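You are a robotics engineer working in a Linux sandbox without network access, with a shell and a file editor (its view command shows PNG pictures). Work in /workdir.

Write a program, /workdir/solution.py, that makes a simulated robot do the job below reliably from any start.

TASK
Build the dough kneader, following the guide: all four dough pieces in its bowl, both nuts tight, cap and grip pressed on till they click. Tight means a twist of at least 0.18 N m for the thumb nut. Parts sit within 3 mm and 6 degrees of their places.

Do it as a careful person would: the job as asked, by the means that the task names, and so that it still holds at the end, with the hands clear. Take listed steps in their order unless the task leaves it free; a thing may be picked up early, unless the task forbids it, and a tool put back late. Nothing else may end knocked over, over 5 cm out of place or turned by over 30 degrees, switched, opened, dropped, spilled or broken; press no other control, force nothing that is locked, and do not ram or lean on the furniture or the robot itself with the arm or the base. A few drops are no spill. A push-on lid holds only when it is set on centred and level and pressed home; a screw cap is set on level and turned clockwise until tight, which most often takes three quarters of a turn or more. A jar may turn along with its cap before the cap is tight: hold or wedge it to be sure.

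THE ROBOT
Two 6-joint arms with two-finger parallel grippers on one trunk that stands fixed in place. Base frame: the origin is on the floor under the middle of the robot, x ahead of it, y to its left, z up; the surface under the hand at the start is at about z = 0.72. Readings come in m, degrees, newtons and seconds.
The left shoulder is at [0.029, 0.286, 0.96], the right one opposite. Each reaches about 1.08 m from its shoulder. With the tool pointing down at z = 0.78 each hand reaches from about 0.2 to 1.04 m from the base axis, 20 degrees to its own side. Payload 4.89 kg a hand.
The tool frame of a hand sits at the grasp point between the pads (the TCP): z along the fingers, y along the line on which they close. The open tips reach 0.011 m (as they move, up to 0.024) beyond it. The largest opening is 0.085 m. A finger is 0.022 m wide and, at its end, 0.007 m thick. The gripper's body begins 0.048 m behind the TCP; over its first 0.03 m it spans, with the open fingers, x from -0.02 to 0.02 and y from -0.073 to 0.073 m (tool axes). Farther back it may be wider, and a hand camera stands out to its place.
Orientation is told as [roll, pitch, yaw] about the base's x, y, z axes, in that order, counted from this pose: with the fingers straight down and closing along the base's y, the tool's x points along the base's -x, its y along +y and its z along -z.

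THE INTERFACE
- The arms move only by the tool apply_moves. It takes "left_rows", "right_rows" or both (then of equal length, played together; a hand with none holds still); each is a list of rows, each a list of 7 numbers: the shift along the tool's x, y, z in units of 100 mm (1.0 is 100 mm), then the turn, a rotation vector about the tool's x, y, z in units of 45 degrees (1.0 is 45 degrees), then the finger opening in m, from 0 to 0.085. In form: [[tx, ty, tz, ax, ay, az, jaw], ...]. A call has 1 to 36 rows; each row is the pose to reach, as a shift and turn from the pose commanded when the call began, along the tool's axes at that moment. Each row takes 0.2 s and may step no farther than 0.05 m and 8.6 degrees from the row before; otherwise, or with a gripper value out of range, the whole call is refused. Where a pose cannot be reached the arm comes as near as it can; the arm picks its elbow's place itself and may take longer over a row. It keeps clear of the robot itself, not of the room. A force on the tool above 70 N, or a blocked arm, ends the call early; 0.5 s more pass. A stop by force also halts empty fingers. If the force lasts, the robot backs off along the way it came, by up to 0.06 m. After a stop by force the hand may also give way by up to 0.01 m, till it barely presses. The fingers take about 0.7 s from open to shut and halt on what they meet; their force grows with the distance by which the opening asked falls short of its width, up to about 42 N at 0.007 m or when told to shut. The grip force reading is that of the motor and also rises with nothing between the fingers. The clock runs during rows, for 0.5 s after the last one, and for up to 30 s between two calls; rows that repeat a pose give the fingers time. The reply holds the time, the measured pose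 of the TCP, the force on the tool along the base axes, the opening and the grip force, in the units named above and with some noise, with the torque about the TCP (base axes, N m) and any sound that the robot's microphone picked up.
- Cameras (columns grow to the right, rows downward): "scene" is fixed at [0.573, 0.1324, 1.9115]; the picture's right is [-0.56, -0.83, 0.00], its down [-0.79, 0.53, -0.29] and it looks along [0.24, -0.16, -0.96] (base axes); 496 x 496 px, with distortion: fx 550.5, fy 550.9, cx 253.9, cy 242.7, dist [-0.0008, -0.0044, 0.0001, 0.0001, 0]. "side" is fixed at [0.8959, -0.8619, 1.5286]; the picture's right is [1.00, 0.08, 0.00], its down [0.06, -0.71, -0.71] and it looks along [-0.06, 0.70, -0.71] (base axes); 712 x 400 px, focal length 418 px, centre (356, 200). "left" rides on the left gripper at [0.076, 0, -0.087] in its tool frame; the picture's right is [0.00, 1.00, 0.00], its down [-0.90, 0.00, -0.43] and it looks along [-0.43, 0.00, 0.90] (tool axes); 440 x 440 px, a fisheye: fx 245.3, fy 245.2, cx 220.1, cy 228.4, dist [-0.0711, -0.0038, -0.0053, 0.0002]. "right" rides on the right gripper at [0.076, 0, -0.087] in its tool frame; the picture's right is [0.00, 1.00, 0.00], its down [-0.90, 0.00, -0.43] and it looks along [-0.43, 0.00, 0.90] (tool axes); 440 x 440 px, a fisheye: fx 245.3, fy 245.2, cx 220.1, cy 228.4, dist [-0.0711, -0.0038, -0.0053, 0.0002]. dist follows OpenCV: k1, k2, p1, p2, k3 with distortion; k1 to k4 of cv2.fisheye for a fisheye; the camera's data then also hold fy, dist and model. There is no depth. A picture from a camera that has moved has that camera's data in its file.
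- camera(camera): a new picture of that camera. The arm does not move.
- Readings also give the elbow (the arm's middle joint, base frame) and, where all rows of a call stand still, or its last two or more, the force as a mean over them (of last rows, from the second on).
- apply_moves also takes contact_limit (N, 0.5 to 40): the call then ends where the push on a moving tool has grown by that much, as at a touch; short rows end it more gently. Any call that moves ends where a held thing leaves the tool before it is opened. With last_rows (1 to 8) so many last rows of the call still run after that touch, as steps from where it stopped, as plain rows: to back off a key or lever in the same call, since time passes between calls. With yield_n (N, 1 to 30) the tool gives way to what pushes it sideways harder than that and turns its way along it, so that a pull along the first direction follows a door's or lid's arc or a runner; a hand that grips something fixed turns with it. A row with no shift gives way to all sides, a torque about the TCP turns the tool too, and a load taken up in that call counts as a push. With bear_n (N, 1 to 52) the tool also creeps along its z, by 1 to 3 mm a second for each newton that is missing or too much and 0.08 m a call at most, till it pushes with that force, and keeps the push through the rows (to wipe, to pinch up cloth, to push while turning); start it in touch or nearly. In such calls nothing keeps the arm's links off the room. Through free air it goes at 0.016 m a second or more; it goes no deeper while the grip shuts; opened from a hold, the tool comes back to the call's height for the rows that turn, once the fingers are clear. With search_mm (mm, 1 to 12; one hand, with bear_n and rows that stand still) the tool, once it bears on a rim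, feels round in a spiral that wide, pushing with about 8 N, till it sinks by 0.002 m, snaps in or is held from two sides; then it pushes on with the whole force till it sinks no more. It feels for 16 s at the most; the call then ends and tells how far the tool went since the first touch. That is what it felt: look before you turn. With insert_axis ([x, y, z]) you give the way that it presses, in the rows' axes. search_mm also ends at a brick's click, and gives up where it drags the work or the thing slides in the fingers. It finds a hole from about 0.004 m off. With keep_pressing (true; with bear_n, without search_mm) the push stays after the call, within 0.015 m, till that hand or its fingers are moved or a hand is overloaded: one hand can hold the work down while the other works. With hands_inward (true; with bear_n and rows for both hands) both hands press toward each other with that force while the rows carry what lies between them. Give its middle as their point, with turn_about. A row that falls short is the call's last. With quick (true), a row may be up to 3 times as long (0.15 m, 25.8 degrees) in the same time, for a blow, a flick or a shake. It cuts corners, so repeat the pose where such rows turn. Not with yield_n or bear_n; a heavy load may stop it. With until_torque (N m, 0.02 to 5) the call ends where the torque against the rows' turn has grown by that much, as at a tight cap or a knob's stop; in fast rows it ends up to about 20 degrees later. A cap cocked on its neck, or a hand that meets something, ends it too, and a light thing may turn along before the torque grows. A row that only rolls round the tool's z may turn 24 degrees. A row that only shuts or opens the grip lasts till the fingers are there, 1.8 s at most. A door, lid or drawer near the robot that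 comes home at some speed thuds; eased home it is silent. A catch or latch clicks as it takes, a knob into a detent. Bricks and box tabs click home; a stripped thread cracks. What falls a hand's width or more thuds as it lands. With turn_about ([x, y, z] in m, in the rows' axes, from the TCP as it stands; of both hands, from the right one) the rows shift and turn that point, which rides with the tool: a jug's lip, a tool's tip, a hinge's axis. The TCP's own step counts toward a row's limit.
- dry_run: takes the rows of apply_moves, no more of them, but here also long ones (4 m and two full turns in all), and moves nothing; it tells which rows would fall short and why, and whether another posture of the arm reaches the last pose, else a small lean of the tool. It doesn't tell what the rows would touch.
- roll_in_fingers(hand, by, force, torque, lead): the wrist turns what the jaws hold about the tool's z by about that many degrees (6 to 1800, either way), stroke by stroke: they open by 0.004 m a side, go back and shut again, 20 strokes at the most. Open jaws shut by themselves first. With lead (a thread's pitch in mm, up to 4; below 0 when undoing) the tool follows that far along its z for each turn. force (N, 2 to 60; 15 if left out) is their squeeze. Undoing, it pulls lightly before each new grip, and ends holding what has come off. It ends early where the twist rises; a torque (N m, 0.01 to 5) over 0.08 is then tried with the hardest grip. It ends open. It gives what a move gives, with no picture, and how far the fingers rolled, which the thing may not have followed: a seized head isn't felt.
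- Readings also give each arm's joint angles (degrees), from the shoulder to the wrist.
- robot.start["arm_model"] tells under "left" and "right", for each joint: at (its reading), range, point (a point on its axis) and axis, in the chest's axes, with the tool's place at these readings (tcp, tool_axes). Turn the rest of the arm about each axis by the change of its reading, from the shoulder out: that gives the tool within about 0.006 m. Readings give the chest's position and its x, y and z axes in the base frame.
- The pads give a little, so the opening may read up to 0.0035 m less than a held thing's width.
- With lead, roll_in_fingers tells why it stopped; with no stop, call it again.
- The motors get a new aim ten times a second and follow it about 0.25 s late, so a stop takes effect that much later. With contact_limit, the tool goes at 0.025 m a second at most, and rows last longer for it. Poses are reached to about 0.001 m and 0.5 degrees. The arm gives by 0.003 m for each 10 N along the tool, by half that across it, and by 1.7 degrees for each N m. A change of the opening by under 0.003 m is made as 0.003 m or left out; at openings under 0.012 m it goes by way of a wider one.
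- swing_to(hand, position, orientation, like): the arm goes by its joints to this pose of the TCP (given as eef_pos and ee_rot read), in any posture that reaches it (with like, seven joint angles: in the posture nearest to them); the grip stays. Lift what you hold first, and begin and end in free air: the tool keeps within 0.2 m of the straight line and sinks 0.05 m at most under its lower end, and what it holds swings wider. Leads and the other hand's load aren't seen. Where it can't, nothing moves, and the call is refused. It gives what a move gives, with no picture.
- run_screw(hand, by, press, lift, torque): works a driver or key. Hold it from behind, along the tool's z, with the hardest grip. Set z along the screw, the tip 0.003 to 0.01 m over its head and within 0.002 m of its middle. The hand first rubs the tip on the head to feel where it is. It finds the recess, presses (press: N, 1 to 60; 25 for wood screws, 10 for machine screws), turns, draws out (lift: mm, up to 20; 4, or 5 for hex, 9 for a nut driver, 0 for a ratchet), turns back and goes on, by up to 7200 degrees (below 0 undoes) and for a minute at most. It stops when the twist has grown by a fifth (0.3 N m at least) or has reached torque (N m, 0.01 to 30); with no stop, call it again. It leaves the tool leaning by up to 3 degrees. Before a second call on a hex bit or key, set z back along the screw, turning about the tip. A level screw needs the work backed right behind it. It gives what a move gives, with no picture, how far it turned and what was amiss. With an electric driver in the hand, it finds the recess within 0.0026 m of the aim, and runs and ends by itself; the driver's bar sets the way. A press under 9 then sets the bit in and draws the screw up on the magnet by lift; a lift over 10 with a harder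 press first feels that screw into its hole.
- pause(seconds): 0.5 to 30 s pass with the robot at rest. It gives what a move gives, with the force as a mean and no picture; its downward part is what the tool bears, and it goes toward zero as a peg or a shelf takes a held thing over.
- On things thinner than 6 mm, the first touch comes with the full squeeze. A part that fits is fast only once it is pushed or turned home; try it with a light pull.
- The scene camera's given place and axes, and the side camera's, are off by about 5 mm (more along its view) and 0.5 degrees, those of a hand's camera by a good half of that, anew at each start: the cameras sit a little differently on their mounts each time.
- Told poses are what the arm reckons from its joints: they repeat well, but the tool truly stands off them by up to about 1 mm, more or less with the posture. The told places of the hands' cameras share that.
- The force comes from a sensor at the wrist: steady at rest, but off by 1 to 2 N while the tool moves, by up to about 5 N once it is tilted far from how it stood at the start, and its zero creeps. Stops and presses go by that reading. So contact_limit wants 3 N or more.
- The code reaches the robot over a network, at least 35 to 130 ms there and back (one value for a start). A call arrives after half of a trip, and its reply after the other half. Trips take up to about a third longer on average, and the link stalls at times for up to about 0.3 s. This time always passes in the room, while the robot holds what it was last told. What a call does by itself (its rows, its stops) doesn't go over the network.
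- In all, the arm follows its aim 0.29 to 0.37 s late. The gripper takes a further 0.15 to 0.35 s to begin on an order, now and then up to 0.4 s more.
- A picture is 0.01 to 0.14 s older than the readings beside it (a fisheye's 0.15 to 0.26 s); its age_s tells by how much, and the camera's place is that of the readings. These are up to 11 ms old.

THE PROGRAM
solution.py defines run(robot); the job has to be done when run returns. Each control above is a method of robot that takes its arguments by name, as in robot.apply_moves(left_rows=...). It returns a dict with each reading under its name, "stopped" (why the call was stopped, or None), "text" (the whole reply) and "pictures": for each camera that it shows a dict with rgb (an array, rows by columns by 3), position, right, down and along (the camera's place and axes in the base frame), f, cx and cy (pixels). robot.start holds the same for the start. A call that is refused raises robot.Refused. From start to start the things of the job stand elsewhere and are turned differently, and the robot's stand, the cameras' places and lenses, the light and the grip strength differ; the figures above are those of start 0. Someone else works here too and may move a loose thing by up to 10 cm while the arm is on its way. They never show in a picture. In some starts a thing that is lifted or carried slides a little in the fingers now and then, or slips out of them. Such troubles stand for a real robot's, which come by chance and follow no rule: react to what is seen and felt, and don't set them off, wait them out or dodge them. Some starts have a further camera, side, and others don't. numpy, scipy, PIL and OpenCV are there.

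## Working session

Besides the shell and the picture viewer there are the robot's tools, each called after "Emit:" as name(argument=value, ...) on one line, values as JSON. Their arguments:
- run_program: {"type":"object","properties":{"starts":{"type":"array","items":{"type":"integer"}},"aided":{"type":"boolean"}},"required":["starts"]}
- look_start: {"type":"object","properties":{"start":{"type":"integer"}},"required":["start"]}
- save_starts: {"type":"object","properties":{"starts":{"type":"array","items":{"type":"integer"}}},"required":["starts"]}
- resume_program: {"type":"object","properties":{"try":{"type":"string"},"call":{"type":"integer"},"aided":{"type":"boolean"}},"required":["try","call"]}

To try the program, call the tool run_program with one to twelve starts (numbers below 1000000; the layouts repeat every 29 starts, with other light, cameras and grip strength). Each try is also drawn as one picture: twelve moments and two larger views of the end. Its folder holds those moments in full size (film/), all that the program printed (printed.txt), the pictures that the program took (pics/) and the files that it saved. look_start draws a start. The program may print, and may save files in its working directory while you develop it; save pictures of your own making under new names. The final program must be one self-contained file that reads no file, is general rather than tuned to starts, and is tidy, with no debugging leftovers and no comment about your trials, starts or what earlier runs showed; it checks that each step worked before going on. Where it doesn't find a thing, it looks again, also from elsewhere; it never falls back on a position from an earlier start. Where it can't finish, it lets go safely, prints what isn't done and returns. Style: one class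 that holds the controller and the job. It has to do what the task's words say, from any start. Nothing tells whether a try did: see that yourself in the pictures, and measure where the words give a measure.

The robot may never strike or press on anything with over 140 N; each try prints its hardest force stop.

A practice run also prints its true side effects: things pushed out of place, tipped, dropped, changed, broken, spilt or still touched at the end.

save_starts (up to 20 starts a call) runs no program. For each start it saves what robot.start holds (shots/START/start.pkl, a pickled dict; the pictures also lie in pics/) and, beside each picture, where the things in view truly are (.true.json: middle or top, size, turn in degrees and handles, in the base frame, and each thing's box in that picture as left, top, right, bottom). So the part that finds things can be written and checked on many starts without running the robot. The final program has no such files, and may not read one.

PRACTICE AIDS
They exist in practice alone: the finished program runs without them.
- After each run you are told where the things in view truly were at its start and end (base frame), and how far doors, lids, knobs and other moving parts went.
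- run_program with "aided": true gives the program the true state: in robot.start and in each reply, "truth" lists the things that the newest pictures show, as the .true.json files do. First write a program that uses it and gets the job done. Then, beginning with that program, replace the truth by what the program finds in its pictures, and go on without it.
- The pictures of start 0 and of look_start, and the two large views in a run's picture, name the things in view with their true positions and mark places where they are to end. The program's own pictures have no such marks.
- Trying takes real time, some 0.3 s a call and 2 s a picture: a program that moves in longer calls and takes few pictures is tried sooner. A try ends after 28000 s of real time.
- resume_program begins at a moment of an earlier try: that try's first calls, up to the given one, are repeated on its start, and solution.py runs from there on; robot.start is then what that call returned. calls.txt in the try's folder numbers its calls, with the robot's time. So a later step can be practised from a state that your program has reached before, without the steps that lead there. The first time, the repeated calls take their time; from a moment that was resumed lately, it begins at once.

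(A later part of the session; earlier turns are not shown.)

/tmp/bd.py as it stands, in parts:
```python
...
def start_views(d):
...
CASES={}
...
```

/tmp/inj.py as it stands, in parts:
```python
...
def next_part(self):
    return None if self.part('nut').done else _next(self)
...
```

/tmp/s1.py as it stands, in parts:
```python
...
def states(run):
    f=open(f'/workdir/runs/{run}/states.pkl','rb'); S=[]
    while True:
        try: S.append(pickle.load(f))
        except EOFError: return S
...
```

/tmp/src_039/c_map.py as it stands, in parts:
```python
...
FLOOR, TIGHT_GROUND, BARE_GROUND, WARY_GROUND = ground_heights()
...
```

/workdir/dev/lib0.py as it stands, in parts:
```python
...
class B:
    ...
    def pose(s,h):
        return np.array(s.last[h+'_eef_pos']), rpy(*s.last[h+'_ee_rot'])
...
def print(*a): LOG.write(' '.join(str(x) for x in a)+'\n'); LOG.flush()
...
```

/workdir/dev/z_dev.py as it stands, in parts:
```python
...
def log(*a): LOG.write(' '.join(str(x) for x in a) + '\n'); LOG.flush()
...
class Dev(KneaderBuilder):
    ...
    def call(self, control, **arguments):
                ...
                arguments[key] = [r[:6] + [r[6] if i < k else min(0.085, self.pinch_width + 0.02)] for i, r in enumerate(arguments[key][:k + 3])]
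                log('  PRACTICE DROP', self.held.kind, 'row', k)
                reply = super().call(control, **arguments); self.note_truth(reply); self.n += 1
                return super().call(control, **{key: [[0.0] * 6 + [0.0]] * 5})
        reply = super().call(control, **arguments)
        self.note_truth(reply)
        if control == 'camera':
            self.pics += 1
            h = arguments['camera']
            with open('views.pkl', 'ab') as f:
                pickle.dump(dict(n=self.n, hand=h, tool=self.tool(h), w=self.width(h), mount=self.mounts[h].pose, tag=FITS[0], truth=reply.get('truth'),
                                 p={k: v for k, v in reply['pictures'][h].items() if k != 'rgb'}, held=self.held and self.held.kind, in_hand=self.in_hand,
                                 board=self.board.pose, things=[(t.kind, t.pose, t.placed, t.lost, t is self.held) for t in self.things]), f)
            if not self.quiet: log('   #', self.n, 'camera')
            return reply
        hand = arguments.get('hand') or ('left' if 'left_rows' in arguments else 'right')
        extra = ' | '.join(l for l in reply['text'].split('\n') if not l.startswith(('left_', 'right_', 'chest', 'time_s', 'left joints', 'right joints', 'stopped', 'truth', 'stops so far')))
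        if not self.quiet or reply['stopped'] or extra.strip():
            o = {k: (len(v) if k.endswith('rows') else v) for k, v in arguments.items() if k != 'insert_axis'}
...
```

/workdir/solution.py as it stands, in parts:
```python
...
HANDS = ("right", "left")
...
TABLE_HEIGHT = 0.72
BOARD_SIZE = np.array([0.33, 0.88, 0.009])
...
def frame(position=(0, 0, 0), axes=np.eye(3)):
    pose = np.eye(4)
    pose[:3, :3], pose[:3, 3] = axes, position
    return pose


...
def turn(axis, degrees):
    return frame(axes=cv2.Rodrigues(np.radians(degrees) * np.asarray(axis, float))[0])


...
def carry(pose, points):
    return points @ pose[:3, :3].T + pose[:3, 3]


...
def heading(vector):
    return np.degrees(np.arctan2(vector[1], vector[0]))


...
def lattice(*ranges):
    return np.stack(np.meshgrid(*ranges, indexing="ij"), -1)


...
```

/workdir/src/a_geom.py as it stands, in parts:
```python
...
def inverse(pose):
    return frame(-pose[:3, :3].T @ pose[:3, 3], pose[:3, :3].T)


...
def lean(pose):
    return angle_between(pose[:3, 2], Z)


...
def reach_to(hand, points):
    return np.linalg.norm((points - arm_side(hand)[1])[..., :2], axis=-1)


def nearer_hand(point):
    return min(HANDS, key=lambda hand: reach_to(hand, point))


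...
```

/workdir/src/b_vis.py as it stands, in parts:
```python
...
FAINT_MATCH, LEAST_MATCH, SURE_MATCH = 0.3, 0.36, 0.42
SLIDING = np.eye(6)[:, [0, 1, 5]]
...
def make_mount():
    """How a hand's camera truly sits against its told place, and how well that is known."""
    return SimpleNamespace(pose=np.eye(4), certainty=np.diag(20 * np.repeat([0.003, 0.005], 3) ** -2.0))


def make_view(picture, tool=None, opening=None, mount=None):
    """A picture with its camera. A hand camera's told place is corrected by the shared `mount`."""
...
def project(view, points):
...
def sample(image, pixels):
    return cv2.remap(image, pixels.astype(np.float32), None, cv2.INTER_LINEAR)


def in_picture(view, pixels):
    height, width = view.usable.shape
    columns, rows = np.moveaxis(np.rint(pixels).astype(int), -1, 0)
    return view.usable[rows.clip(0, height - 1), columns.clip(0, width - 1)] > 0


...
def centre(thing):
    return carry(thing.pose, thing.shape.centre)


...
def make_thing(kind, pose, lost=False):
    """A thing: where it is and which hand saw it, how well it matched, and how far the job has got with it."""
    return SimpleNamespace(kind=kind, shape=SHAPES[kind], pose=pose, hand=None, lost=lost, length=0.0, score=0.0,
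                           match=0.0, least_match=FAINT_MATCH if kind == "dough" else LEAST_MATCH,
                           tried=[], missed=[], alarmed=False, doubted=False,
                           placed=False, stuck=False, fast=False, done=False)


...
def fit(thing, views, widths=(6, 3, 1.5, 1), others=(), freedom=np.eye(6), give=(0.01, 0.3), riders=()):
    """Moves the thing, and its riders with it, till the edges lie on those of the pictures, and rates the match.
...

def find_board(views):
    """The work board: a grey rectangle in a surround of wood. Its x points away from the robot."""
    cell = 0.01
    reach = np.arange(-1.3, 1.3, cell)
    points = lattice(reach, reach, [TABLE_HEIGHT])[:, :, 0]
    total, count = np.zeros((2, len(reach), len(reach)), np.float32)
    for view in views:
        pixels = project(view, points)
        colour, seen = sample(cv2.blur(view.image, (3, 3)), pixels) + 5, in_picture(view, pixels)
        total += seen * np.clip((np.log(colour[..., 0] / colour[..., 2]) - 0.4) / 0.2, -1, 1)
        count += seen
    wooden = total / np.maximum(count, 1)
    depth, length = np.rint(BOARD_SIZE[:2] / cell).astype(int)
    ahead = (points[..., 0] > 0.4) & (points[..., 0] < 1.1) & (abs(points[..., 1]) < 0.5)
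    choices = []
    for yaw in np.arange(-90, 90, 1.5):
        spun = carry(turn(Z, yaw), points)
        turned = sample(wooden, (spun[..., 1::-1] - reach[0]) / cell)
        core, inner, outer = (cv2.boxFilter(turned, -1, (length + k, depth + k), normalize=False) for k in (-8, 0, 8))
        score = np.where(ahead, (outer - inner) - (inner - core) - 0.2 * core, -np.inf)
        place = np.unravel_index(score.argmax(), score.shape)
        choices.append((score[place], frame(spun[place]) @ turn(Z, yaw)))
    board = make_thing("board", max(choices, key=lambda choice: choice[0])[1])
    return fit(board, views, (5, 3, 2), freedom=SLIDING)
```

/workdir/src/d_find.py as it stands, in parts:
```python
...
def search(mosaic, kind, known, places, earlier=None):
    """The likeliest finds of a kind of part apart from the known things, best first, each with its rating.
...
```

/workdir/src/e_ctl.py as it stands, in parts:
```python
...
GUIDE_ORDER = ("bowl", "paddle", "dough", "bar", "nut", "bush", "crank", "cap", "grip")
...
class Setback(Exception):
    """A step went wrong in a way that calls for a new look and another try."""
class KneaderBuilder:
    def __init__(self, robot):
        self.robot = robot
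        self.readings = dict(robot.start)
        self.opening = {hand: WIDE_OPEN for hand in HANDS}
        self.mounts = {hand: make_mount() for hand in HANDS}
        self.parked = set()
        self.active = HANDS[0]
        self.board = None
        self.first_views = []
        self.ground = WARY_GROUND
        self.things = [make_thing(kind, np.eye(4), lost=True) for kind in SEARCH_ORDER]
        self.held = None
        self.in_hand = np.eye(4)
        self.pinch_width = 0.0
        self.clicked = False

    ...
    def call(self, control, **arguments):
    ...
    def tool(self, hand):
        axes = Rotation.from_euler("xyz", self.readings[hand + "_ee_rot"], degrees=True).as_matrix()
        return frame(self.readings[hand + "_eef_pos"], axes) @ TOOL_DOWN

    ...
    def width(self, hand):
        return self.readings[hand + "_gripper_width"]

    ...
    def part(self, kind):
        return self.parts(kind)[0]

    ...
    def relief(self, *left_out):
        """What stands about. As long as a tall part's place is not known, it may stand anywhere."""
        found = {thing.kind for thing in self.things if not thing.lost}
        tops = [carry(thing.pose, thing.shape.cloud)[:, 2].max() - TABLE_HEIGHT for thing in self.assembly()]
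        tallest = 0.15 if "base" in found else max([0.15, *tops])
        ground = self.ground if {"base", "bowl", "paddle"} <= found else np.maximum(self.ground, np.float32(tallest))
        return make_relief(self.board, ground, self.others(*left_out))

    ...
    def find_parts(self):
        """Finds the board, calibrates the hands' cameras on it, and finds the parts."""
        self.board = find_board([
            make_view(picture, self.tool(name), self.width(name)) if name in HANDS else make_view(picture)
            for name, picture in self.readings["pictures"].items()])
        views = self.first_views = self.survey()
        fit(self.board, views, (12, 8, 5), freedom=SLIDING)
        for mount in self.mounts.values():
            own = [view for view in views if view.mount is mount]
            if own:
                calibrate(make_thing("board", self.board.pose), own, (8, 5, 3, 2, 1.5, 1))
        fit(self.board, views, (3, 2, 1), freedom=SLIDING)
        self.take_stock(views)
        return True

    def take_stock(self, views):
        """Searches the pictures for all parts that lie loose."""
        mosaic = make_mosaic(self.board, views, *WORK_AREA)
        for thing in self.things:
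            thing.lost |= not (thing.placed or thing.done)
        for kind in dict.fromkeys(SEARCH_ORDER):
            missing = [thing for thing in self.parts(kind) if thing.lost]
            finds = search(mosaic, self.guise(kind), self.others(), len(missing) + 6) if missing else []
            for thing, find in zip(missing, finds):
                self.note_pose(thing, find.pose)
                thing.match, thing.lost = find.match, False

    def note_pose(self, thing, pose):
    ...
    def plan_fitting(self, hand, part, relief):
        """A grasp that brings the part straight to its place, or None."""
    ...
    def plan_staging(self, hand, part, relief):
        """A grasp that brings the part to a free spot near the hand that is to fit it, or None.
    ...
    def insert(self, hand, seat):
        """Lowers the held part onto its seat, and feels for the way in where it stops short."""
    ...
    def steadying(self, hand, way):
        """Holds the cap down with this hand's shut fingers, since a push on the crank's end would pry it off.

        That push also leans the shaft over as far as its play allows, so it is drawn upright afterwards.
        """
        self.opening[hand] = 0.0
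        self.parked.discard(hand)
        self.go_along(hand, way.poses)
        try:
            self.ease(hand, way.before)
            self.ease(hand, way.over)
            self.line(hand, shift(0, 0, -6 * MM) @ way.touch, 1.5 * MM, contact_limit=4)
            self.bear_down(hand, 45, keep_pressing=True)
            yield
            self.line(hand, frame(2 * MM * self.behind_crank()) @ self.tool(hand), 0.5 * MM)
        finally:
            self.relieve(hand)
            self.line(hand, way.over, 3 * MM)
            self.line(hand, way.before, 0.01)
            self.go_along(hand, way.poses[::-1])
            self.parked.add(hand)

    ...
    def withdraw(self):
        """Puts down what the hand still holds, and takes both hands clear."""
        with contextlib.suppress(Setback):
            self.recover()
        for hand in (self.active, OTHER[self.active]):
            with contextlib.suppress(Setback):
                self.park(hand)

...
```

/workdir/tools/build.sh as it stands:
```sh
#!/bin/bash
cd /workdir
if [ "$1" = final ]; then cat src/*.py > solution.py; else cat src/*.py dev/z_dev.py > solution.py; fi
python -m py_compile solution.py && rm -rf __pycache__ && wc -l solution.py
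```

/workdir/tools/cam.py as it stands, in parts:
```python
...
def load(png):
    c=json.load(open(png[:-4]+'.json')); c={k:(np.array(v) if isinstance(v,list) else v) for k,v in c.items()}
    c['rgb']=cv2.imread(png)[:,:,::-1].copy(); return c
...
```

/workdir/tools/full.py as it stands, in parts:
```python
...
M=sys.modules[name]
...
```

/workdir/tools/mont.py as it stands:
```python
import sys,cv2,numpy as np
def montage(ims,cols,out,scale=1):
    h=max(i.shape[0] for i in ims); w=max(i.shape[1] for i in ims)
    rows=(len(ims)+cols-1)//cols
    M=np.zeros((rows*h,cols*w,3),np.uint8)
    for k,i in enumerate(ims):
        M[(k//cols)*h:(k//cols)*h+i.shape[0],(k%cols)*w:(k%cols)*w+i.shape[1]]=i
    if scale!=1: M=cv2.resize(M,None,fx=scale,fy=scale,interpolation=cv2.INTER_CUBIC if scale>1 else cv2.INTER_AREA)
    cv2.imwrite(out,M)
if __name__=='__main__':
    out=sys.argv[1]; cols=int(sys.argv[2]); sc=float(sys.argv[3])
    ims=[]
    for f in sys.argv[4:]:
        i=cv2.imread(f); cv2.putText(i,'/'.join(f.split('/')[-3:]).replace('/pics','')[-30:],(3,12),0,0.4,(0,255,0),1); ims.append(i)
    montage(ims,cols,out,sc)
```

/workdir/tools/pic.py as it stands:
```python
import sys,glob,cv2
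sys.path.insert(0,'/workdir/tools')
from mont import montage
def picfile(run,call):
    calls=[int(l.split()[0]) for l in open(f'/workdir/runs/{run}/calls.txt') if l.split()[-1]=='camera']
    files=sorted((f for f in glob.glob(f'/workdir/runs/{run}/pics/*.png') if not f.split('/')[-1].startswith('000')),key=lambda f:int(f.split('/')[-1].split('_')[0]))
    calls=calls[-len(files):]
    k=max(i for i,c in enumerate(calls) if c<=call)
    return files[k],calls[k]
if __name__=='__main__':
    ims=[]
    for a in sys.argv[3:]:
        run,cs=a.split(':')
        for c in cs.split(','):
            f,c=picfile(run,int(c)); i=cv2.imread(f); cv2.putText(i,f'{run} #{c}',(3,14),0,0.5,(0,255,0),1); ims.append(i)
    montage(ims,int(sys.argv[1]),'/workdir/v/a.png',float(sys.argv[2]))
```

```bash
cd /workdir && cp solution.py dev/solution_048.py && python - <<'EOF'
def rep(a,b):
    global s
    assert s.count(a)==1,(a,s.count(a))
    s=s.replace(a,b)
p='src/b_vis.py'; s=open(p).read()
i=s.index('def find_board(views):')
s=s[:i]+'''def find_board(views, wrong):
    """The work board, apart from the wrong places: a grey rectangle in a surround of wood, with red about its middle.

    Its x points away from the robot.
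    """
    cell = 0.01
    reach = np.arange(-1.3, 1.3, cell)
    points = lattice(reach, reach, [TABLE_HEIGHT])[:, :, 0]
    wooden, reddish, count = np.zeros((3, len(reach), len(reach)), np.float32)
    for view in views:
        pixels = project(view, points)
        red, green, blue = np.moveaxis(np.log(sample(cv2.blur(view.image, (3, 3)), pixels) + 5), -1, 0)
        seen = in_picture(view, pixels)
        wooden += seen * np.clip((red - blue - 0.4) / 0.2, -1, 1)
        reddish += seen * np.clip((red - 2 * green + blue - 0.3) / 0.2, 0, 1)
        count += seen
    depth, length = np.rint(BOARD_SIZE[:2] / cell).astype(int)
    ahead = (points[..., 0] > 0.4) & (points[..., 0] < 1.1) & (abs(points[..., 1]) < 0.5)
    choices = []
    for yaw in np.arange(-90, 90, 1.5):
        spun = carry(turn(Z, yaw), points)
        wood, reds = (sample(grid / np.maximum(count, 1), (spun[..., 1::-1] - reach[0]) / cell) for grid in (wooden, reddish))
        core, inner, outer = (cv2.boxFilter(wood, -1, (length + k, depth + k), normalize=False) for k in (-8, 0, 8))
        middle = cv2.boxFilter(reds, -1, (length // 2, depth + 8), normalize=False)
        score = np.where(ahead, (outer - inner) - (inner - core) - 0.2 * core + 2 * middle, -np.inf)
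        for place in wrong:
            score[np.linalg.norm(spun - place, axis=-1) < 0.2] = -np.inf
        best = np.unravel_index(score.argmax(), score.shape)
        choices.append((score[best], frame(spun[best]) @ turn(Z, yaw)))
    board = make_thing("board", max(choices, key=lambda choice: choice[0])[1])
    return fit(board, views, (5, 3, 2), freedom=SLIDING)
'''
open(p,'w').write(s)
p='src/e_ctl.py'; s=open(p).read()
rep('''        self.board = None
''','''        self.board = None
        self.wrong_boards = []
''')
rep('''        self.board = find_board([
            make_view(picture, self.tool(name), self.width(name)) if name in HANDS else make_view(picture)
            for name, picture in self.readings["pictures"].items()])
''','''        overviews = [self.picture(name) if name in HANDS else make_view(self.call("camera", camera=name)["pictures"][name])
                     for name in self.robot.start["pictures"]]
        self.board = find_board(overviews, self.wrong_boards)
''')
rep('''        self.take_stock(views)
        return True
''','''        self.take_stock(views)
        if max(self.part("base").match, self.part("bar").match) < SURE_MATCH:
            self.reject_board()
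        return True

    def reject_board(self):
        """Forgets all that was made out on something that only looked like the board."""
        self.wrong_boards.append(centre(self.board))
        self.mounts = {hand: make_mount() for hand in HANDS}
        for thing in self.things:
            thing.lost, thing.match = True, 0.0
        if len(self.wrong_boards) > 2:
            raise LookupError("the work board is not to be found")
        raise Setback("there is no kneader where the work board seemed to be")
''')
open(p,'w').write(s)
EOF
cat > /tmp/bd3.py <<'EOF'
import sys; sys.path.insert(0,'/tmp')
from bd import *
from multiprocessing import Pool
def one(s):
    b=find_board(start_views(CASES[s]),[]); return s,centre(b)[:2],heading(b.pose[:3,0]),b.match
if __name__=='__main__':
    with Pool(2) as P: R=P.map(one,sorted(CASES))
    worst=[]
    for s,c,y,m in R:
        same=[r for r in R if r[0]%29==s%29]
        grid=np.abs((c-np.median([r[1] for r in same],0))).max()
        worst.append((round(grid*1000),s,c.round(3).tolist(),round(y,1),round(m,2)))
    print(sorted(worst,reverse=True)[:5]); print([w for w in worst if w[1]==323]); print(sorted(round(r[3],2) for r in R)[:5])
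    print(sorted({(round(c[0]*20)/20,round(c[1]*20)/20,round(y/5)*5) for s,c,y,m in R}))
EOF
timeout 300 python /tmp/bd3.py
cat > /tmp/inj2.py <<'EOF'
_find_board = find_board
def find_board(views, wrong):
    if not wrong:
        return make_thing("board", frame([-0.018, -0.7985, 0.72]) @ turn(Z, -90))
    return _find_board(views, wrong)
KneaderBuilder.next_part = lambda self: None
EOF
tools/build.sh; cat /tmp/inj2.py >> solution.py; head -3 runs/048_start323/calls.txt
```

```text
[(8, 28, [0.932, -0.045], np.float64(-0.6), np.float64(0.41)), (7, 316, [0.865, -0.096], np.float64(0.1), np.float64(0.5)), (7, 314, [0.823, -0.043], np.float64(0.0), np.float64(0.58)), (7, 200, [0.872, -0.106], np.float64(-0.1), np.float64(0.62)), (7, 174, [0.913, -0.047], np.float64(-0.3), np.float64(0.55))]
[(0, 323, [0.822, -0.099], np.float64(0.0), np.float64(0.66))]
[np.float64(0.41), np.float64(0.44), np.float64(0.47), np.float64(0.48), np.float64(0.5)]
[(0.55, -0.55, -45), (0.75, -0.15, 0), (0.75, -0.1, 0), (0.8, -0.15, 0), (0.8, -0.1, 0), (0.8, -0.05, 0), (0.85, -0.15, 0), (0.85, -0.1, 0), (0.85, -0.05, 0), (0.9, -0.15, 0), (0.9, -0.1, 0), (0.9, -0.05, 0), (0.95, -0.15, 0), (0.95, -0.05, 0)]
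2305 solution.py
1 3.3 s apply_moves
2 8.1 s apply_moves
3 10.6 s apply_moves
```

Emit:
resume_program(try="048_start323", call=0)

```text
refused: call: 1 to 193 in that try
```

```bash
cd /workdir && cat >> solution.py <<'EOF'
_run = run
def run(robot):
    robot.start["pictures"] = dict.fromkeys(("scene", "right", "left", "side"))
    _run(robot)
EOF
python -m py_compile solution.py && rm -rf __pycache__; ls runs/048_start323/pics | grep ^000
```

```text
000_left.json
000_left.png
000_right.json
000_right.png
000_scene.json
000_scene.png
000_side.json
000_side.png
```

Emit:
resume_program(try="048_start323", call=1)

```text
start 323: the program ran to its end; ended at 3 s after 1 calls; force stops 0; side effects: none; picture: runs/049_start323/film.png
truly, at the start (base frame, m): kneader base middle [0.753, -0.104, 0.798], turned 92.0 degrees; kneader bowl middle [0.882, 0.155, 0.769], turned -90.0 degrees; dough paddle middle [0.917, -0.325, 0.797], turned -90.0 degrees; dough piece middle [0.644, 0.245, 0.74], turned 154.0 degrees; dough piece middle [0.645, 0.317, 0.74], turned -86.0 degrees; dough piece middle [0.704, 0.144, 0.745], turned 171.0 degrees; dough piece middle [0.69, 0.075, 0.745], turned -69.0 degrees; cross bar middle [0.822, -0.39, 0.735], turned -90.0 degrees; brass bush middle [0.682, -0.395, 0.739], turned 96.0 degrees; crank arm middle [0.728, -0.289, 0.747], turned 163.0 degrees; thumb nut middle [1.013, -0.388, 0.733], turned -83.0 degrees; thumb nut middle [0.976, -0.513, 0.738], turned 85.0 degrees; red cap middle [0.585, -0.501, 0.727], turned 174.0 degrees; wooden grip middle [0.834, 0.264, 0.741], turned -96.0 degrees; grey work board middle [0.822, -0.1, 0.724], turned -90.0 degrees
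truly, at the end (base frame, m): kneader base middle [0.753, -0.104, 0.798], turned 92.0 degrees; kneader bowl middle [0.882, 0.155, 0.769], turned -90.0 degrees; dough paddle middle [0.917, -0.325, 0.797], turned -90.0 degrees; dough piece middle [0.644, 0.245, 0.74], turned 154.0 degrees; dough piece middle [0.645, 0.317, 0.74], turned -86.0 degrees; dough piece middle [0.704, 0.144, 0.745], turned 171.0 degrees; dough piece middle [0.69, 0.075, 0.745], turned -69.0 degrees; cross bar middle [0.822, -0.39, 0.735], turned -90.0 degrees; brass bush middle [0.682, -0.395, 0.739], turned 96.0 degrees; crank arm middle [0.728, -0.289, 0.747], turned 163.0 degrees; thumb nut middle [1.013, -0.388, 0.733], turned -83.0 degrees; thumb nut middle [0.976, -0.513, 0.738], turned 85.0 degrees; red cap middle [0.585, -0.501, 0.727], turned 174.0 degrees; wooden grip middle [0.834, 0.264, 0.741], turned -96.0 degrees; napkin middle [0.612, 0.488, 0.72], its own corners [[0.478, 0.625, 0.721], [0.474, 0.365, 0.721], [0.737, 0.357, 0.721], [0.741, 0.617, 0.722]], 100% lying open; grey work board middle [0.822, -0.1, 0.724], turned -90.0 degrees
Not done: base, bowl, paddle, dough, dough, dough, dough, bar, nut, nut, bush, crank, cap, grip ('scene_ee_rot').
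  ~~~~~~~~~~^^^^^^^^^^^^^^^^^^^^^^^^^^^^^^^^^^^^^^^^^^^^^^^^^^^^^^^^^^^^^^^^
  File "solution.py", line 1367, in cross
    poses = route(hand, self.joints(hand), arm_joints(hand, goal), self.bulk(hand), self.relief())
                                                                                    ~~~~~~~~~~~^^
  File "solution.py", line 1358, in relief
    return make_relief(self.board, ground, self.others(*left_out))
  File "solution.py", line 595, in make_relief
    to_board = inverse(board.pose)
                       ^^^^^^^^^^
AttributeError: 'NoneType' object has no attribute 'pose'
```

```bash
cd /workdir && python - <<'EOF'
def rep(a,b):
    global s
    assert s.count(a)==1,(a,s.count(a))
    s=s.replace(a,b)
p='dev/z_dev.py'; s=open(p).read()
rep("""            h = arguments['camera']
""","""            h = arguments['camera']
            if h not in HANDS or self.board is None: return reply
""")
open(p,'w').write(s)
p='src/e_ctl.py'; s=open(p).read()
rep('''        finally:
            self.withdraw()
''','''        finally:
            if self.board:
                self.withdraw()
''')
open(p,'w').write(s)
EOF
cat >> /tmp/inj2.py <<'EOF'
_run = run
def run(robot):
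    robot.start["pictures"] = dict.fromkeys(("scene", "right", "left", "side"))
    _run(robot)
EOF
tools/build.sh; cat /tmp/inj2.py >> solution.py
```

```text
2307 solution.py
```

Emit:
resume_program(try="048_start323", call=1)

```text
start 323: the program ran to its end; ended at 304 s after 113 calls; force stops 0; side effects: none; picture: runs/050_start323/film.png
truly, at the start (base frame, m): kneader base middle [0.753, -0.104, 0.798], turned 92.0 degrees; kneader bowl middle [0.882, 0.155, 0.769], turned -90.0 degrees; dough paddle middle [0.917, -0.325, 0.797], turned -90.0 degrees; dough piece middle [0.644, 0.245, 0.74], turned 154.0 degrees; dough piece middle [0.645, 0.317, 0.74], turned -86.0 degrees; dough piece middle [0.704, 0.144, 0.745], turned 171.0 degrees; dough piece middle [0.69, 0.075, 0.745], turned -69.0 degrees; cross bar middle [0.822, -0.39, 0.735], turned -90.0 degrees; brass bush middle [0.682, -0.395, 0.739], turned 96.0 degrees; crank arm middle [0.728, -0.289, 0.747], turned 163.0 degrees; thumb nut middle [1.013, -0.388, 0.733], turned -83.0 degrees; thumb nut middle [0.976, -0.513, 0.738], turned 85.0 degrees; red cap middle [0.585, -0.501, 0.727], turned 174.0 degrees; wooden grip middle [0.834, 0.264, 0.741], turned -96.0 degrees; grey work board middle [0.822, -0.1, 0.724], turned -90.0 degrees
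truly, at the end (base frame, m): kneader base middle [0.753, -0.104, 0.798], turned 92.0 degrees; kneader bowl middle [0.882, 0.155, 0.769], turned -90.0 degrees; dough paddle middle [0.917, -0.325, 0.797], turned -90.0 degrees; dough piece middle [0.644, 0.245, 0.74], turned 154.0 degrees; dough piece middle [0.645, 0.317, 0.74], turned -86.0 degrees; dough piece middle [0.704, 0.144, 0.745], turned 171.0 degrees; dough piece middle [0.69, 0.075, 0.745], turned -69.0 degrees; cross bar middle [0.822, -0.39, 0.735], turned -90.0 degrees; brass bush middle [0.682, -0.395, 0.739], turned 96.0 degrees; crank arm middle [0.728, -0.289, 0.747], turned 163.0 degrees; thumb nut middle [1.013, -0.388, 0.733], turned -83.0 degrees; thumb nut middle [0.976, -0.513, 0.738], turned 85.0 degrees; red cap middle [0.585, -0.501, 0.727], turned 174.0 degrees; wooden grip middle [0.834, 0.264, 0.741], turned -96.0 degrees; napkin middle [0.612, 0.488, 0.72], its own corners [[0.478, 0.625, 0.721], [0.474, 0.365, 0.721], [0.737, 0.357, 0.721], [0.741, 0.617, 0.722]], 100% lying open; kitchen scale tare button middle [0.225, -0.689, 0.779], slid to -0.0 (shut 0.0, open 0.002)
truly, parts that move: kitchen scale tare button slides from 0 (shut) to 2 (open) mm: -0 at the start, -0 to -0 on the way, -0 at the end
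Setback: there is no kneader where the work board seemed to be.
The kneader is built.
```

```bash
cd /workdir && cut -c1-170 runs/050_start323/log.txt
```

```text
== find_parts  call 0 t 3 cpu 0 pics 0
   high views till # 51
  found base 0.00 [0.0 0.0 69.0] 0 LOST
  found bowl 0.00 [0.0 0.0 40.0] 0 LOST
  found bar 0.00 [0.0 0.0 5.9] 0 LOST
  found paddle 0.00 [0.0 0.0 67.8] 0 LOST
  found dough 0.51 [383.7 -645.9 730.9] 0 
  found dough 0.43 [346.1 -863.5 750.5] 4 
  found dough 0.38 [78.8 -645.1 732.6] 6 
  found dough 0.37 [216.4 -863.8 749.3] 4 
  found crank 0.35 [337.4 -1009.3 742.5] 58 
  found nut 0.29 [31.3 -900.3 743.9] 65 
  found nut 0.00 [0.0 0.0 9.0] 0 LOST
  found bush 0.31 [267.1 -984.0 731.9] 57 
  found cap 0.30 [394.7 -1049.1 728.1] 80 
  found grip 0.27 [92.9 -613.8 739.4] 90 
  SETBACK there is no kneader where the work board seemed to be
== find_parts  call 51 t 106 cpu 63 pics 24
   # 53 camera
   # 54 camera
   high views till # 106
  found base 0.54 [753.2 -104.2 798.5] 0 
  found bowl 0.57 [882.1 154.7 769.4] 0 
  found bar 0.72 [822.8 -390.8 735.7] 1 
  found paddle 0.47 [918.0 -325.7 797.5] 0 
  found dough 0.84 [645.7 244.5 739.9] 1 
  found dough 0.85 [646.9 317.2 739.6] 1 
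  found dough 0.74 [690.3 74.4 744.8] 3 
  found dough 0.69 [704.1 143.7 743.8] 3 
  found crank 0.56 [728.4 -289.3 747.4] 2 
  found nut 0.60 [1014.7 -388.7 734.0] 89 
  found nut 0.70 [977.0 -513.8 739.0] 2 
  found bush 0.71 [683.2 -395.8 739.4] 2 
  found cap 0.68 [586.6 -501.4 727.8] 1 
  found grip 0.60 [834.3 264.7 741.6] 83 
== set_up_base  call 106 t 252 cpu 131 pics 48
  > locate base
   views till # 112
  inspect right base  True 0.57 at [753.5 -105.0 797.3] lean 0.5
END call 113 t 304 cpu 136 pics 51
```

```bash
cd /workdir && tools/build.sh final && grep -n "def route" -A48 src/d_plan.py; python - <<'EOF'
import glob,json,sys
sys.path.insert(0,'tools')
calls=[l.split() for l in open('runs/048_start331/calls.txt')]
cams=[c for c in calls if c[-1]=='camera']
files=sorted((f for f in glob.glob('runs/048_start331/pics/*.json') if not f.split('/')[-1].startswith('000')),key=lambda f:int(f.split('/')[-1].split('_')[0]))
for c,f in zip(cams[-len(files):],files):
    if 1740<float(c[1])<1990:
        p=json.load(open(f)); print(c[0],c[1],f.split('_')[-1][:-5],[round(x,2) for x in p['position']],[round(x,2) for x in p['along']])
EOF
```

```text
2133 solution.py
184:def route(hand, start, end, points, relief):
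185-    """Tool poses that lead up, across, and as far down over the end as keeps a wide berth; None if there are none."""
186-    def clearance(joints):
187-        return arm_clearance(hand, joints, points, relief, relief.far)
188-
189-    sides = []
190-    for joints in (start, end):
191-        rungs = ladder(hand, joints)
192-        free = next((k for k, rung in enumerate(rungs) if clearance(rung) > -MM), len(rungs) - 1)
193-        sides.append((rungs, free, carry(arm_pose(hand, rungs[free])[0], points)[:, 2].min()))
194-    (ups, _, _), (downs, last, _) = sides
195-    for level in min(side[2] for side in sides) + np.arange(20) * RUNG:
196-        up, over = (min(free + max(0, round((level - height) / RUNG)), len(rungs) - 1) for rungs, free, height in sides)
197-        if all(clearance(joints) > -2 * MM for joints in sweep(hand, ups[up], downs[over])):
198-            stops = ups[:up + 1] + [ups[up]] * (up > 0) + [downs[over]] * (over > last) + downs[last:over + 1][::-1]
199-            return [arm_pose(hand, joints)[0] for a, b in zip(stops, stops[1:]) for joints in sweep(hand, a, b)]
200-    return None
201-
202-
203-def viewpoints(hand, target, distance, points, relief, slants):
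204-    """Free tool poses whose camera sees the target from this far, at these slants against the vertical."""
205-    found, aim = [], CAMERA_PITCH - 6
206-    sight = carry(turn(Y, -aim), Z)
207-    for azimuth, slant in itertools.product(range(-180, 180, 15), slants):
208-        tool = frame(target) @ turn(Z, azimuth) @ turn(Y, aim - slant) @ TOOL_DOWN @ frame(-distance * sight - CAMERA_PLACE)
209-        joints = arm_joints(hand, tool)
210-        if within_limits(joints) and arm_clearance(hand, joints, points, relief, relief.far) > 0:
211-            found.append(SimpleNamespace(azimuth=azimuth, sight=tool[:3, :3] @ sight, tool=tool, joints=joints))
212-    return found
213-
214-
215-def press_aslant(hand, spot, relief):
216-    """Free tool poses whose shut fingertips bear with an edge on the spot, the handiest first."""
217-    tools = np.array([frame(spot) @ turn(Z, way) @ turn(Y, tilt) @ turn(Z, yaw) @ TOOL_DOWN @ frame(-edge)
218-                      for way in YAWS for tilt in (45, 55, 65, 75)
219-                      for yaw, edge in ((0, [-1, 0, 1] * FINGER_EDGE), (180, [1, 0, 1] * FINGER_EDGE))])
220-    costs = awkwardness(hand, tools, most_tilt=80)
221-    return [tools[k] for k in np.argsort(costs)[:np.isfinite(costs).sum()]
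222-            if headroom(relief, relief.far, carry(tools[k], BODY_POINTS)) > 0
223-            and not lift_needed(hand, shift(0, 0, 6 * MM) @ tools[k], hand_points(0), relief)]
224-
225-
226-def reach_past(hand, start, tools, other_arm, relief):
227-    """A way for the shut fingers to come down to one of these poses, clear of the other arm; None if there is none."""
228-    points, tree = hand_points(0), cKDTree(other_arm)
229-
230-    def clear(poses):
231-        hulls = (arm_hull(hand, joints, points) for joints in arm_joints(hand, np.array(poses)))
232-        return all(np.isinf(tree.query(hull, distance_upper_bound=ARM_GAP)[0]).all() for hull in hulls)
636 1747.3 right [0.67, -0.07, 1.01] [0.55, -0.55, -0.63]
638 1751.2 right [0.67, -0.24, 1.01] [0.55, 0.55, -0.63]
640 1755.1 right [0.84, -0.24, 1.01] [-0.55, 0.55, -0.63]
643 1767.8 left [0.91, 0.33, 0.9] [-0.42, -0.41, -0.81]
645 1771.9 left [0.73, 0.33, 0.87] [0.67, -0.39, -0.63]
647 1775.8 left [0.78, 0.15, 0.87] [0.39, 0.67, -0.63]
649 1782.8 left [0.86, 0.29, 0.94] [-0.16, -0.2, -0.97]
657 1803.2 left [0.38, -0.05, 0.78] [0.67, -0.67, -0.33]
666 1822.6 right [0.39, -0.12, 0.9] [0.57, -0.16, -0.81]
668 1827.1 right [0.48, -0.27, 0.87] [0.01, 0.78, -0.63]
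670 1830.8 right [0.61, -0.14, 0.87] [-0.78, -0.0, -0.63]
673 1838.8 right [0.41, -0.16, 0.9] [0.41, 0.11, -0.9]
681 1857.0 right [0.6, -0.13, 1.02] [-0.25, -0.25, -0.94]
683 1860.8 right [0.56, -0.13, 1.02] [0.25, -0.26, -0.94]
685 1864.6 right [0.55, -0.17, 1.02] [0.26, 0.25, -0.93]
687 1868.3 right [0.6, -0.17, 1.02] [-0.26, 0.25, -0.93]
689 1878.4 right [0.88, -0.25, 1.04] [-0.75, 0.2, -0.63]
691 1881.6 right [0.76, -0.34, 1.03] [-0.0, 0.78, -0.63]
693 1885.5 right [0.63, -0.21, 1.03] [0.78, -0.0, -0.62]
695 1894.0 right [0.87, -0.09, 0.97] [-0.57, -0.32, -0.75]
697 1897.5 right [0.76, -0.12, 1.02] [-0.0, -0.36, -0.93]
699 1900.9 right [0.72, -0.16, 1.02] [0.35, -0.09, -0.93]
701 1903.4 right [0.73, -0.17, 1.02] [0.31, 0.18, -0.93]
703 1906.3 right [0.76, -0.18, 1.02] [0.0, 0.36, -0.93]
705 1909.3 right [0.78, -0.17, 1.02] [-0.31, 0.18, -0.93]
708 1939.8 left [0.63, 0.34, 1.02] [-0.18, -0.31, -0.93]
711 1947.3 left [0.59, 0.19, 1.02] [0.01, 0.36, -0.93]
713 1950.1 left [0.8, 0.21, 1.02] [0.25, 0.25, -0.94]
715 1953.8 left [0.8, 0.33, 1.02] [0.25, -0.26, -0.93]
717 1957.7 left [0.8, 0.0, 1.02] [0.25, 0.26, -0.93]
719 1961.5 left [0.8, 0.12, 1.02] [0.26, -0.26, -0.93]
721 1964.6 left [0.59, 0.14, 1.02] [-0.0, -0.35, -0.94]
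724 1972.1 left [0.63, -0.01, 1.02] [-0.18, 0.31, -0.93]
729 1984.8 right [0.64, -0.08, 1.02] [-0.18, -0.31, -0.93]
```

```bash
cd /workdir && grep -n "def free_spots" -A36 src/d_plan.py; grep -n "def choose_transfer" -A45 src/d_plan.py; sed -n 673,681p runs/048_start331/calls.txt; python tools/pic.py 4 0.7 048_start331:657,666,673,681
```

```text
132:def free_spots(relief, part, giver, taker, count=3):
133-    """Level places with room round them, where one hand can put the part down for the other, or for itself."""
134-    def room_from(cells):
135-        return cv2.distanceTransform((~cells).astype(np.uint8), cv2.DIST_L2, 5) * CELL
136-
137-    local = np.dstack([map_points(), FLOOR])
138-    points = carry(relief.board.pose, local)
139-    level = room_from(widened(FLOOR, CELL) != -widened(-FLOOR, CELL)) > part.shape.radius + 0.02
140-    room = room_from(relief.exact > FLOOR + MM) - part.shape.radius
141-    usable = level & (room > 0.02) & (local[..., 0] > -0.3) & (local[..., 0] < 0.15) & (abs(local[..., 1]) < 0.42)
142-    usable &= (reach_to(taker, points) < np.minimum(reach_to(OTHER[taker], points) - 0.03, 0.84)) & (reach_to(taker, points) > 0.5)
143-    merit = np.minimum(room, 0.13) + 3 * FLOOR - 0.3 * np.maximum(reach_to(giver, points) - 0.72, 0)
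144-    spots = []
145-    while usable.any() and len(spots) < count:
146-        spots.append(points[usable][merit[usable].argmax()])
147-        usable &= np.linalg.norm(points - spots[-1], axis=-1) > 0.08
148-    return spots
149-
150-
151-def lowered(part):
152-    """The part's pose as it is turned now, at rest on a floor at z = 0 with its middle over the origin."""
153-    return frame(-flat(centre(part)) - lowest(part) * Z) @ part.pose
154-
155-
156-def laid_out(spots, rest):
157-    return np.array([frame(spot) @ turn(Z, yaw) @ rest for spot in spots for yaw in YAWS])
158-
159-
160-def ladder(hand, joints):
161-    """The joints that bring the tool higher, rung by rung, and as much nearer to the shoulder as that takes."""
162-    tool, rungs = arm_pose(hand, joints)[0], [joints]
163-    inward = unit(flat(arm_side(hand)[1] - tool[:3, 3]))
164-    for height in np.arange(1, 15) * RUNG:
165-        higher = arm_joints(hand, np.array([frame(height * Z + nearer * inward) @ tool for nearer in np.arange(0, 0.2, 0.004)]))
166-        higher[:, 5] = np.clip(higher[:, 5] + 360 * np.rint((joints[5] - higher[:, 5]) / 360), *JOINT_LIMITS[:, 5])
167-        rungs += list(higher[within_limits(higher)][:1])
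168-    return rungs
99:def choose_transfer(hand, part, relief, goals, goal_costs=0, most_slant=180, most_gap=0, rise=0.04, suits=None):
100-    """The best grasp of the part and the pose to let it go in, or None. That pose may hang a gap over its goal.
101-
102-    `suits`, if given, tells by its index whether a goal may be taken.
103-    """
104-    poses, widths, slants, costs = grasps(part.kind)
105-    picks = part.pose @ poses
106-    costs = costs + awkwardness(hand, picks)
107-    for earlier in part.tried:
108-        change = inverse(earlier) @ picks
109-        costs += 3 * ((np.linalg.norm(change[:, :3, 3], axis=1) < 0.02) & (abs(change[:, 1, 1]) > 0.94) & (change[:, 2, 2] > 0.97))
110-    usable = np.isfinite(costs) & (slants <= most_slant) & (tip_height(picks, widths) > lowest(part) + LEAST_GAP)
111-    poses, widths, picks, places = poses[usable], widths[usable], picks[usable], goals @ poses[usable, None]
112-    floors = np.array([lowest(make_thing(part.kind, goal)) for goal in goals])
113-    gaps = np.maximum(floors + LEAST_GAP - tip_height(places, widths[:, None]), 0)
114-    totals = costs[usable, None] + goal_costs + awkwardness(hand, places, rise)
115-    totals += np.where(gaps > most_gap, np.inf, gaps / (2 * MM))
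116-    lifts = {}
117-
118-    def lift(tool, width):
119-        key = np.rint(tool * 1e4).astype(int).tobytes(), width
120-        if key not in lifts:
121-            lifts[key] = lift_needed(hand, tool, working_room(width), relief) if len(lifts) < 6000 else np.inf
122-        return lifts[key]
123-
124-    order = np.argsort(totals, None)[:np.isfinite(totals).sum()]
125-    for g, p in zip(*np.unravel_index(order, totals.shape)):
126-        if lift(picks[g], widths[g]) == 0 and lift(places[g, p], widths[g]) <= most_gap and (not suits or suits(p)):
127-            goal = shift(0, 0, lift(places[g, p], widths[g])) @ goals[p]
128-            return SimpleNamespace(grasp=poses[g], width=widths[g], goal=goal)
129-    return None
130-
131-
132-def free_spots(relief, part, giver, taker, count=3):
133-    """Level places with room round them, where one hand can put the part down for the other, or for itself."""
134-    def room_from(cells):
135-        return cv2.distanceTransform((~cells).astype(np.uint8), cv2.DIST_L2, 5) * CELL
136-
137-    local = np.dstack([map_points(), FLOOR])
138-    points = carry(relief.board.pose, local)
139-    level = room_from(widened(FLOOR, CELL) != -widened(-FLOOR, CELL)) > part.shape.radius + 0.02
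140-    room = room_from(relief.exact > FLOOR + MM) - part.shape.radius
141-    usable = level & (room > 0.02) & (local[..., 0] > -0.3) & (local[..., 0] < 0.15) & (abs(local[..., 1]) < 0.42)
142-    usable &= (reach_to(taker, points) < np.minimum(reach_to(OTHER[taker], points) - 0.03, 0.84)) & (reach_to(taker, points) > 0.5)
143-    merit = np.minimum(room, 0.13) + 3 * FLOOR - 0.3 * np.maximum(reach_to(giver, points) - 0.72, 0)
144-    spots = []
673 1838.8 s camera
674 1840.8 s apply_moves
675 1843.5 s apply_moves
676 1845.1 s apply_moves
677 1847.2 s apply_moves
678 1849.0 s apply_moves
679 1851.9 s apply_moves
680 1857.0 s apply_moves
681 1857.0 s camera
```

View /workdir/v/a.png

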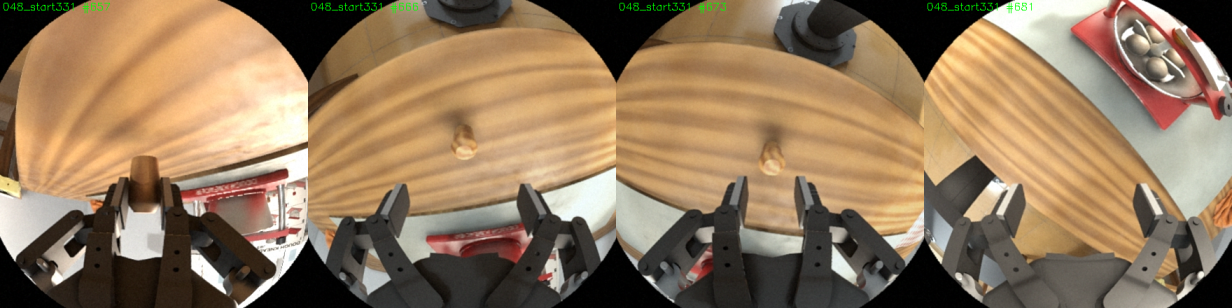

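```bash
cd /workdir && python - <<'EOF'
p='src/d_plan.py'; s=open(p).read()
a='''    merit = np.minimum(room, 0.13) + 3 * FLOOR - 0.3 * np.maximum(reach_to(giver, points) - 0.72, 0)
'''
assert s.count(a)==1
s=s.replace(a,a+'''    merit -= EDGE_DREAD * np.maximum(-BOARD_SIZE[0] / 2 - local[..., 0], 0)
''')
s=s.replace('''def free_spots(relief, part, giver, taker, count=3):
    """Level places with room round them, where one hand can put the part down for the other, or for itself."""
''','''EDGE_DREAD = 0.6


def free_spots(relief, part, giver, taker, count=3):
    """Level places with room round them, where one hand can put the part down for the other, or for itself.

    Places toward the table's front edge count for less.
    """
''')
open(p,'w').write(s)
EOF
cat > /tmp/st.py <<'EOF'
import sys; sys.path.insert(0,'/workdir/tools')
from full import *
from multiprocessing import Pool
import re
def cases():
    out={}
    for f in sorted(glob.glob('/workdir/runs/*/states.pkl')):
        lay=int(re.search(r'start(\d+)',f).group(1))%29; fh=open(f,'rb'); seen=set()
        while True:
            try: s=pickle.load(fh)
            except Exception: break
            T=s[2]; nxt=next((t for k in GUIDE_ORDER for t in T if t['kind']==k and not t['done']),None)
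            if nxt and T[0]['done'] and nxt['kind'] in('grip','cap','bush','nut','crank') and not nxt['placed'] and not nxt['lost'] and not nxt['tried'] and nxt['kind'] not in seen and not any(t['lost'] for t in T):
                seen.add(nxt['kind']); out[lay,nxt['kind']]=s
    return out
def one(item):
    key,(state,board,things)=item
    def rich(d):
        t=make_thing(d['kind'],d['pose']); vars(t).update(d); return t
    b=KneaderBuilder(SimpleNamespace(start={})); b.board,b.things=rich(board),[rich(t) for t in things]
    part=b.next_part(); hand=nearer_hand(centre(part)); relief=b.relief(part)
    if b.plan_fitting(hand,part,relief): return None
    res=[]
    for d in (0,0.6):
        M.EDGE_DREAD=d
        t=b.plan_staging(hand,part,relief)
        res.append(t and (carry(inverse(b.board.pose),t.goal[:3,3])[:2].round(2).tolist(),round(lean(t.goal))))
    return key,res
if __name__=='__main__':
    C=cases(); print(len(C))
    with Pool(2) as P:
        for r in P.imap(one,sorted(C.items(),key=lambda i:i[0][::-1])):
            if r: print(*r,flush=True)
EOF
timeout 560 python /tmp/st.py
```

```text
Traceback (most recent call last):
  File "/tmp/st.py", line 30, in <module>
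    C=cases(); print(len(C))
  File "/tmp/st.py", line 12, in cases
    T=s[2]; nxt=next((t for k in GUIDE_ORDER for t in T if t['kind']==k and not t['done']),None)
                ~~~~^^^^^^^^^^^^^^^^^^^^^^^^^^^^^^^^^^^^^^^^^^^^^^^^^^^^^^^^^^^^^^^^^^^^^^^^^^^^
  File "/tmp/st.py", line 12, in <genexpr>
    T=s[2]; nxt=next((t for k in GUIDE_ORDER for t in T if t['kind']==k and not t['done']),None)
                                                                                ~^^^^^^^^
KeyError: 'done'
```

```bash
cd /workdir && sed -i "s/T=s\[2\]; nxt/T=s[2]\n            if 'done' not in T[0] or 'tried' not in T[0] or not isinstance(T[0]['tried'],list): break\n            nxt/" /tmp/st.py && timeout 560 python /tmp/st.py
```

```text
141
(1, 'bush') [([-0.12, 0.27], 0), ([-0.12, 0.27], 0)]
(7, 'bush') [([-0.08, -0.33], 90), ([-0.08, -0.33], 90)]
(11, 'bush') [([0.02, -0.31], 0), ([0.02, -0.31], 0)]
(24, 'bush') [([-0.05, -0.29], 90), ([-0.05, -0.29], 90)]
(1, 'cap') [None, None]
(14, 'cap') [([-0.13, -0.28], 90), ([-0.13, -0.28], 90)]
(20, 'cap') [([-0.13, -0.36], 0), ([-0.13, -0.36], 0)]
(26, 'cap') [([-0.13, -0.36], 90), ([-0.13, -0.36], 90)]
(7, 'crank') [([-0.06, -0.3], 171), ([-0.06, -0.3], 171)]
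(10, 'crank') [([-0.07, 0.27], 0), ([-0.07, 0.27], 0)]
(13, 'crank') [None, None]
(17, 'crank') [([-0.33, -0.27], 169), ([-0.06, -0.26], 169)]
(21, 'crank') [([-0.09, -0.28], 0), ([-0.09, -0.28], 0)]
(0, 'grip') [([-0.3, -0.22], 0), ([-0.09, -0.28], 86)]
(1, 'grip') [([-0.13, 0.26], 86), ([-0.13, 0.26], 86)]
(2, 'grip') [([-0.3, 0.13], 0), ([-0.11, 0.12], 0)]
(3, 'grip') [([-0.3, -0.03], 0), ([-0.24, 0.04], 0)]
(4, 'grip') [([-0.3, -0.03], 0), ([-0.11, -0.29], 0)]
(5, 'grip') [([-0.28, 0.12], 86), ([-0.1, -0.23], 86)]
(6, 'grip') [([-0.3, -0.04], 0), ([-0.24, 0.04], 0)]
(7, 'grip') [([-0.31, 0.09], 86), ([-0.31, 0.13], 86)]
(8, 'grip') [([-0.31, -0.01], 86), ([-0.26, 0.05], 86)]
(10, 'grip') [([-0.13, 0.26], 86), ([-0.13, 0.26], 86)]
(11, 'grip') [None, None]
(12, 'grip') [([-0.31, 0.03], 86), ([-0.27, 0.14], 86)]
(13, 'grip') [([-0.31, -0.22], 86), ([-0.11, -0.19], 86)]
(14, 'grip') [([-0.28, 0.11], 86), ([-0.1, 0.09], 86)]
(15, 'grip') [([-0.28, -0.26], 86), ([-0.11, -0.3], 86)]
(16, 'grip') [([-0.31, -0.24], 86), None]
(17, 'grip') [([-0.31, -0.24], 86), None]
(18, 'grip') [([-0.31, -0.22], 86), ([-0.21, -0.24], 86)]
(19, 'grip') [([-0.28, -0.14], 86), ([-0.1, -0.25], 86)]
(20, 'grip') [([-0.28, -0.05], 86), ([-0.22, 0.03], 86)]
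(21, 'grip') [([-0.28, -0.18], 0), ([-0.11, -0.21], 0)]
(22, 'grip') [None, None]
(23, 'grip') [([-0.28, 0.0], 86), ([-0.22, 0.07], 86)]
(24, 'grip') [([-0.31, -0.09], 86), ([-0.26, -0.0], 86)]
(25, 'grip') [([-0.3, -0.08], 0), ([-0.25, -0.04], 0)]
(26, 'grip') [([-0.3, 0.02], 0), ([-0.26, 0.05], 0)]
(28, 'grip') [([-0.28, -0.31], 86), None]
(0, 'nut') [([-0.3, -0.3], 0), ([-0.26, -0.27], 0)]
(5, 'nut') [([-0.0, -0.22], 90), ([-0.0, -0.22], 90)]
(9, 'nut') [([-0.3, -0.11], 0), ([0.01, -0.29], 0)]
(14, 'nut') [([-0.03, -0.33], 0), ([-0.03, -0.33], 0)]
(16, 'nut') [([-0.3, -0.23], 0), ([-0.03, -0.27], 0)]
(17, 'nut') [([-0.3, -0.31], 0), ([-0.06, -0.27], 0)]
(18, 'nut') [([-0.04, -0.3], 0), ([-0.04, -0.3], 0)]
(26, 'nut') [([-0.07, -0.3], 0), ([-0.07, -0.3], 0)]
(28, 'nut') [([-0.3, -0.36], 0), ([-0.03, -0.38], 0)]
```

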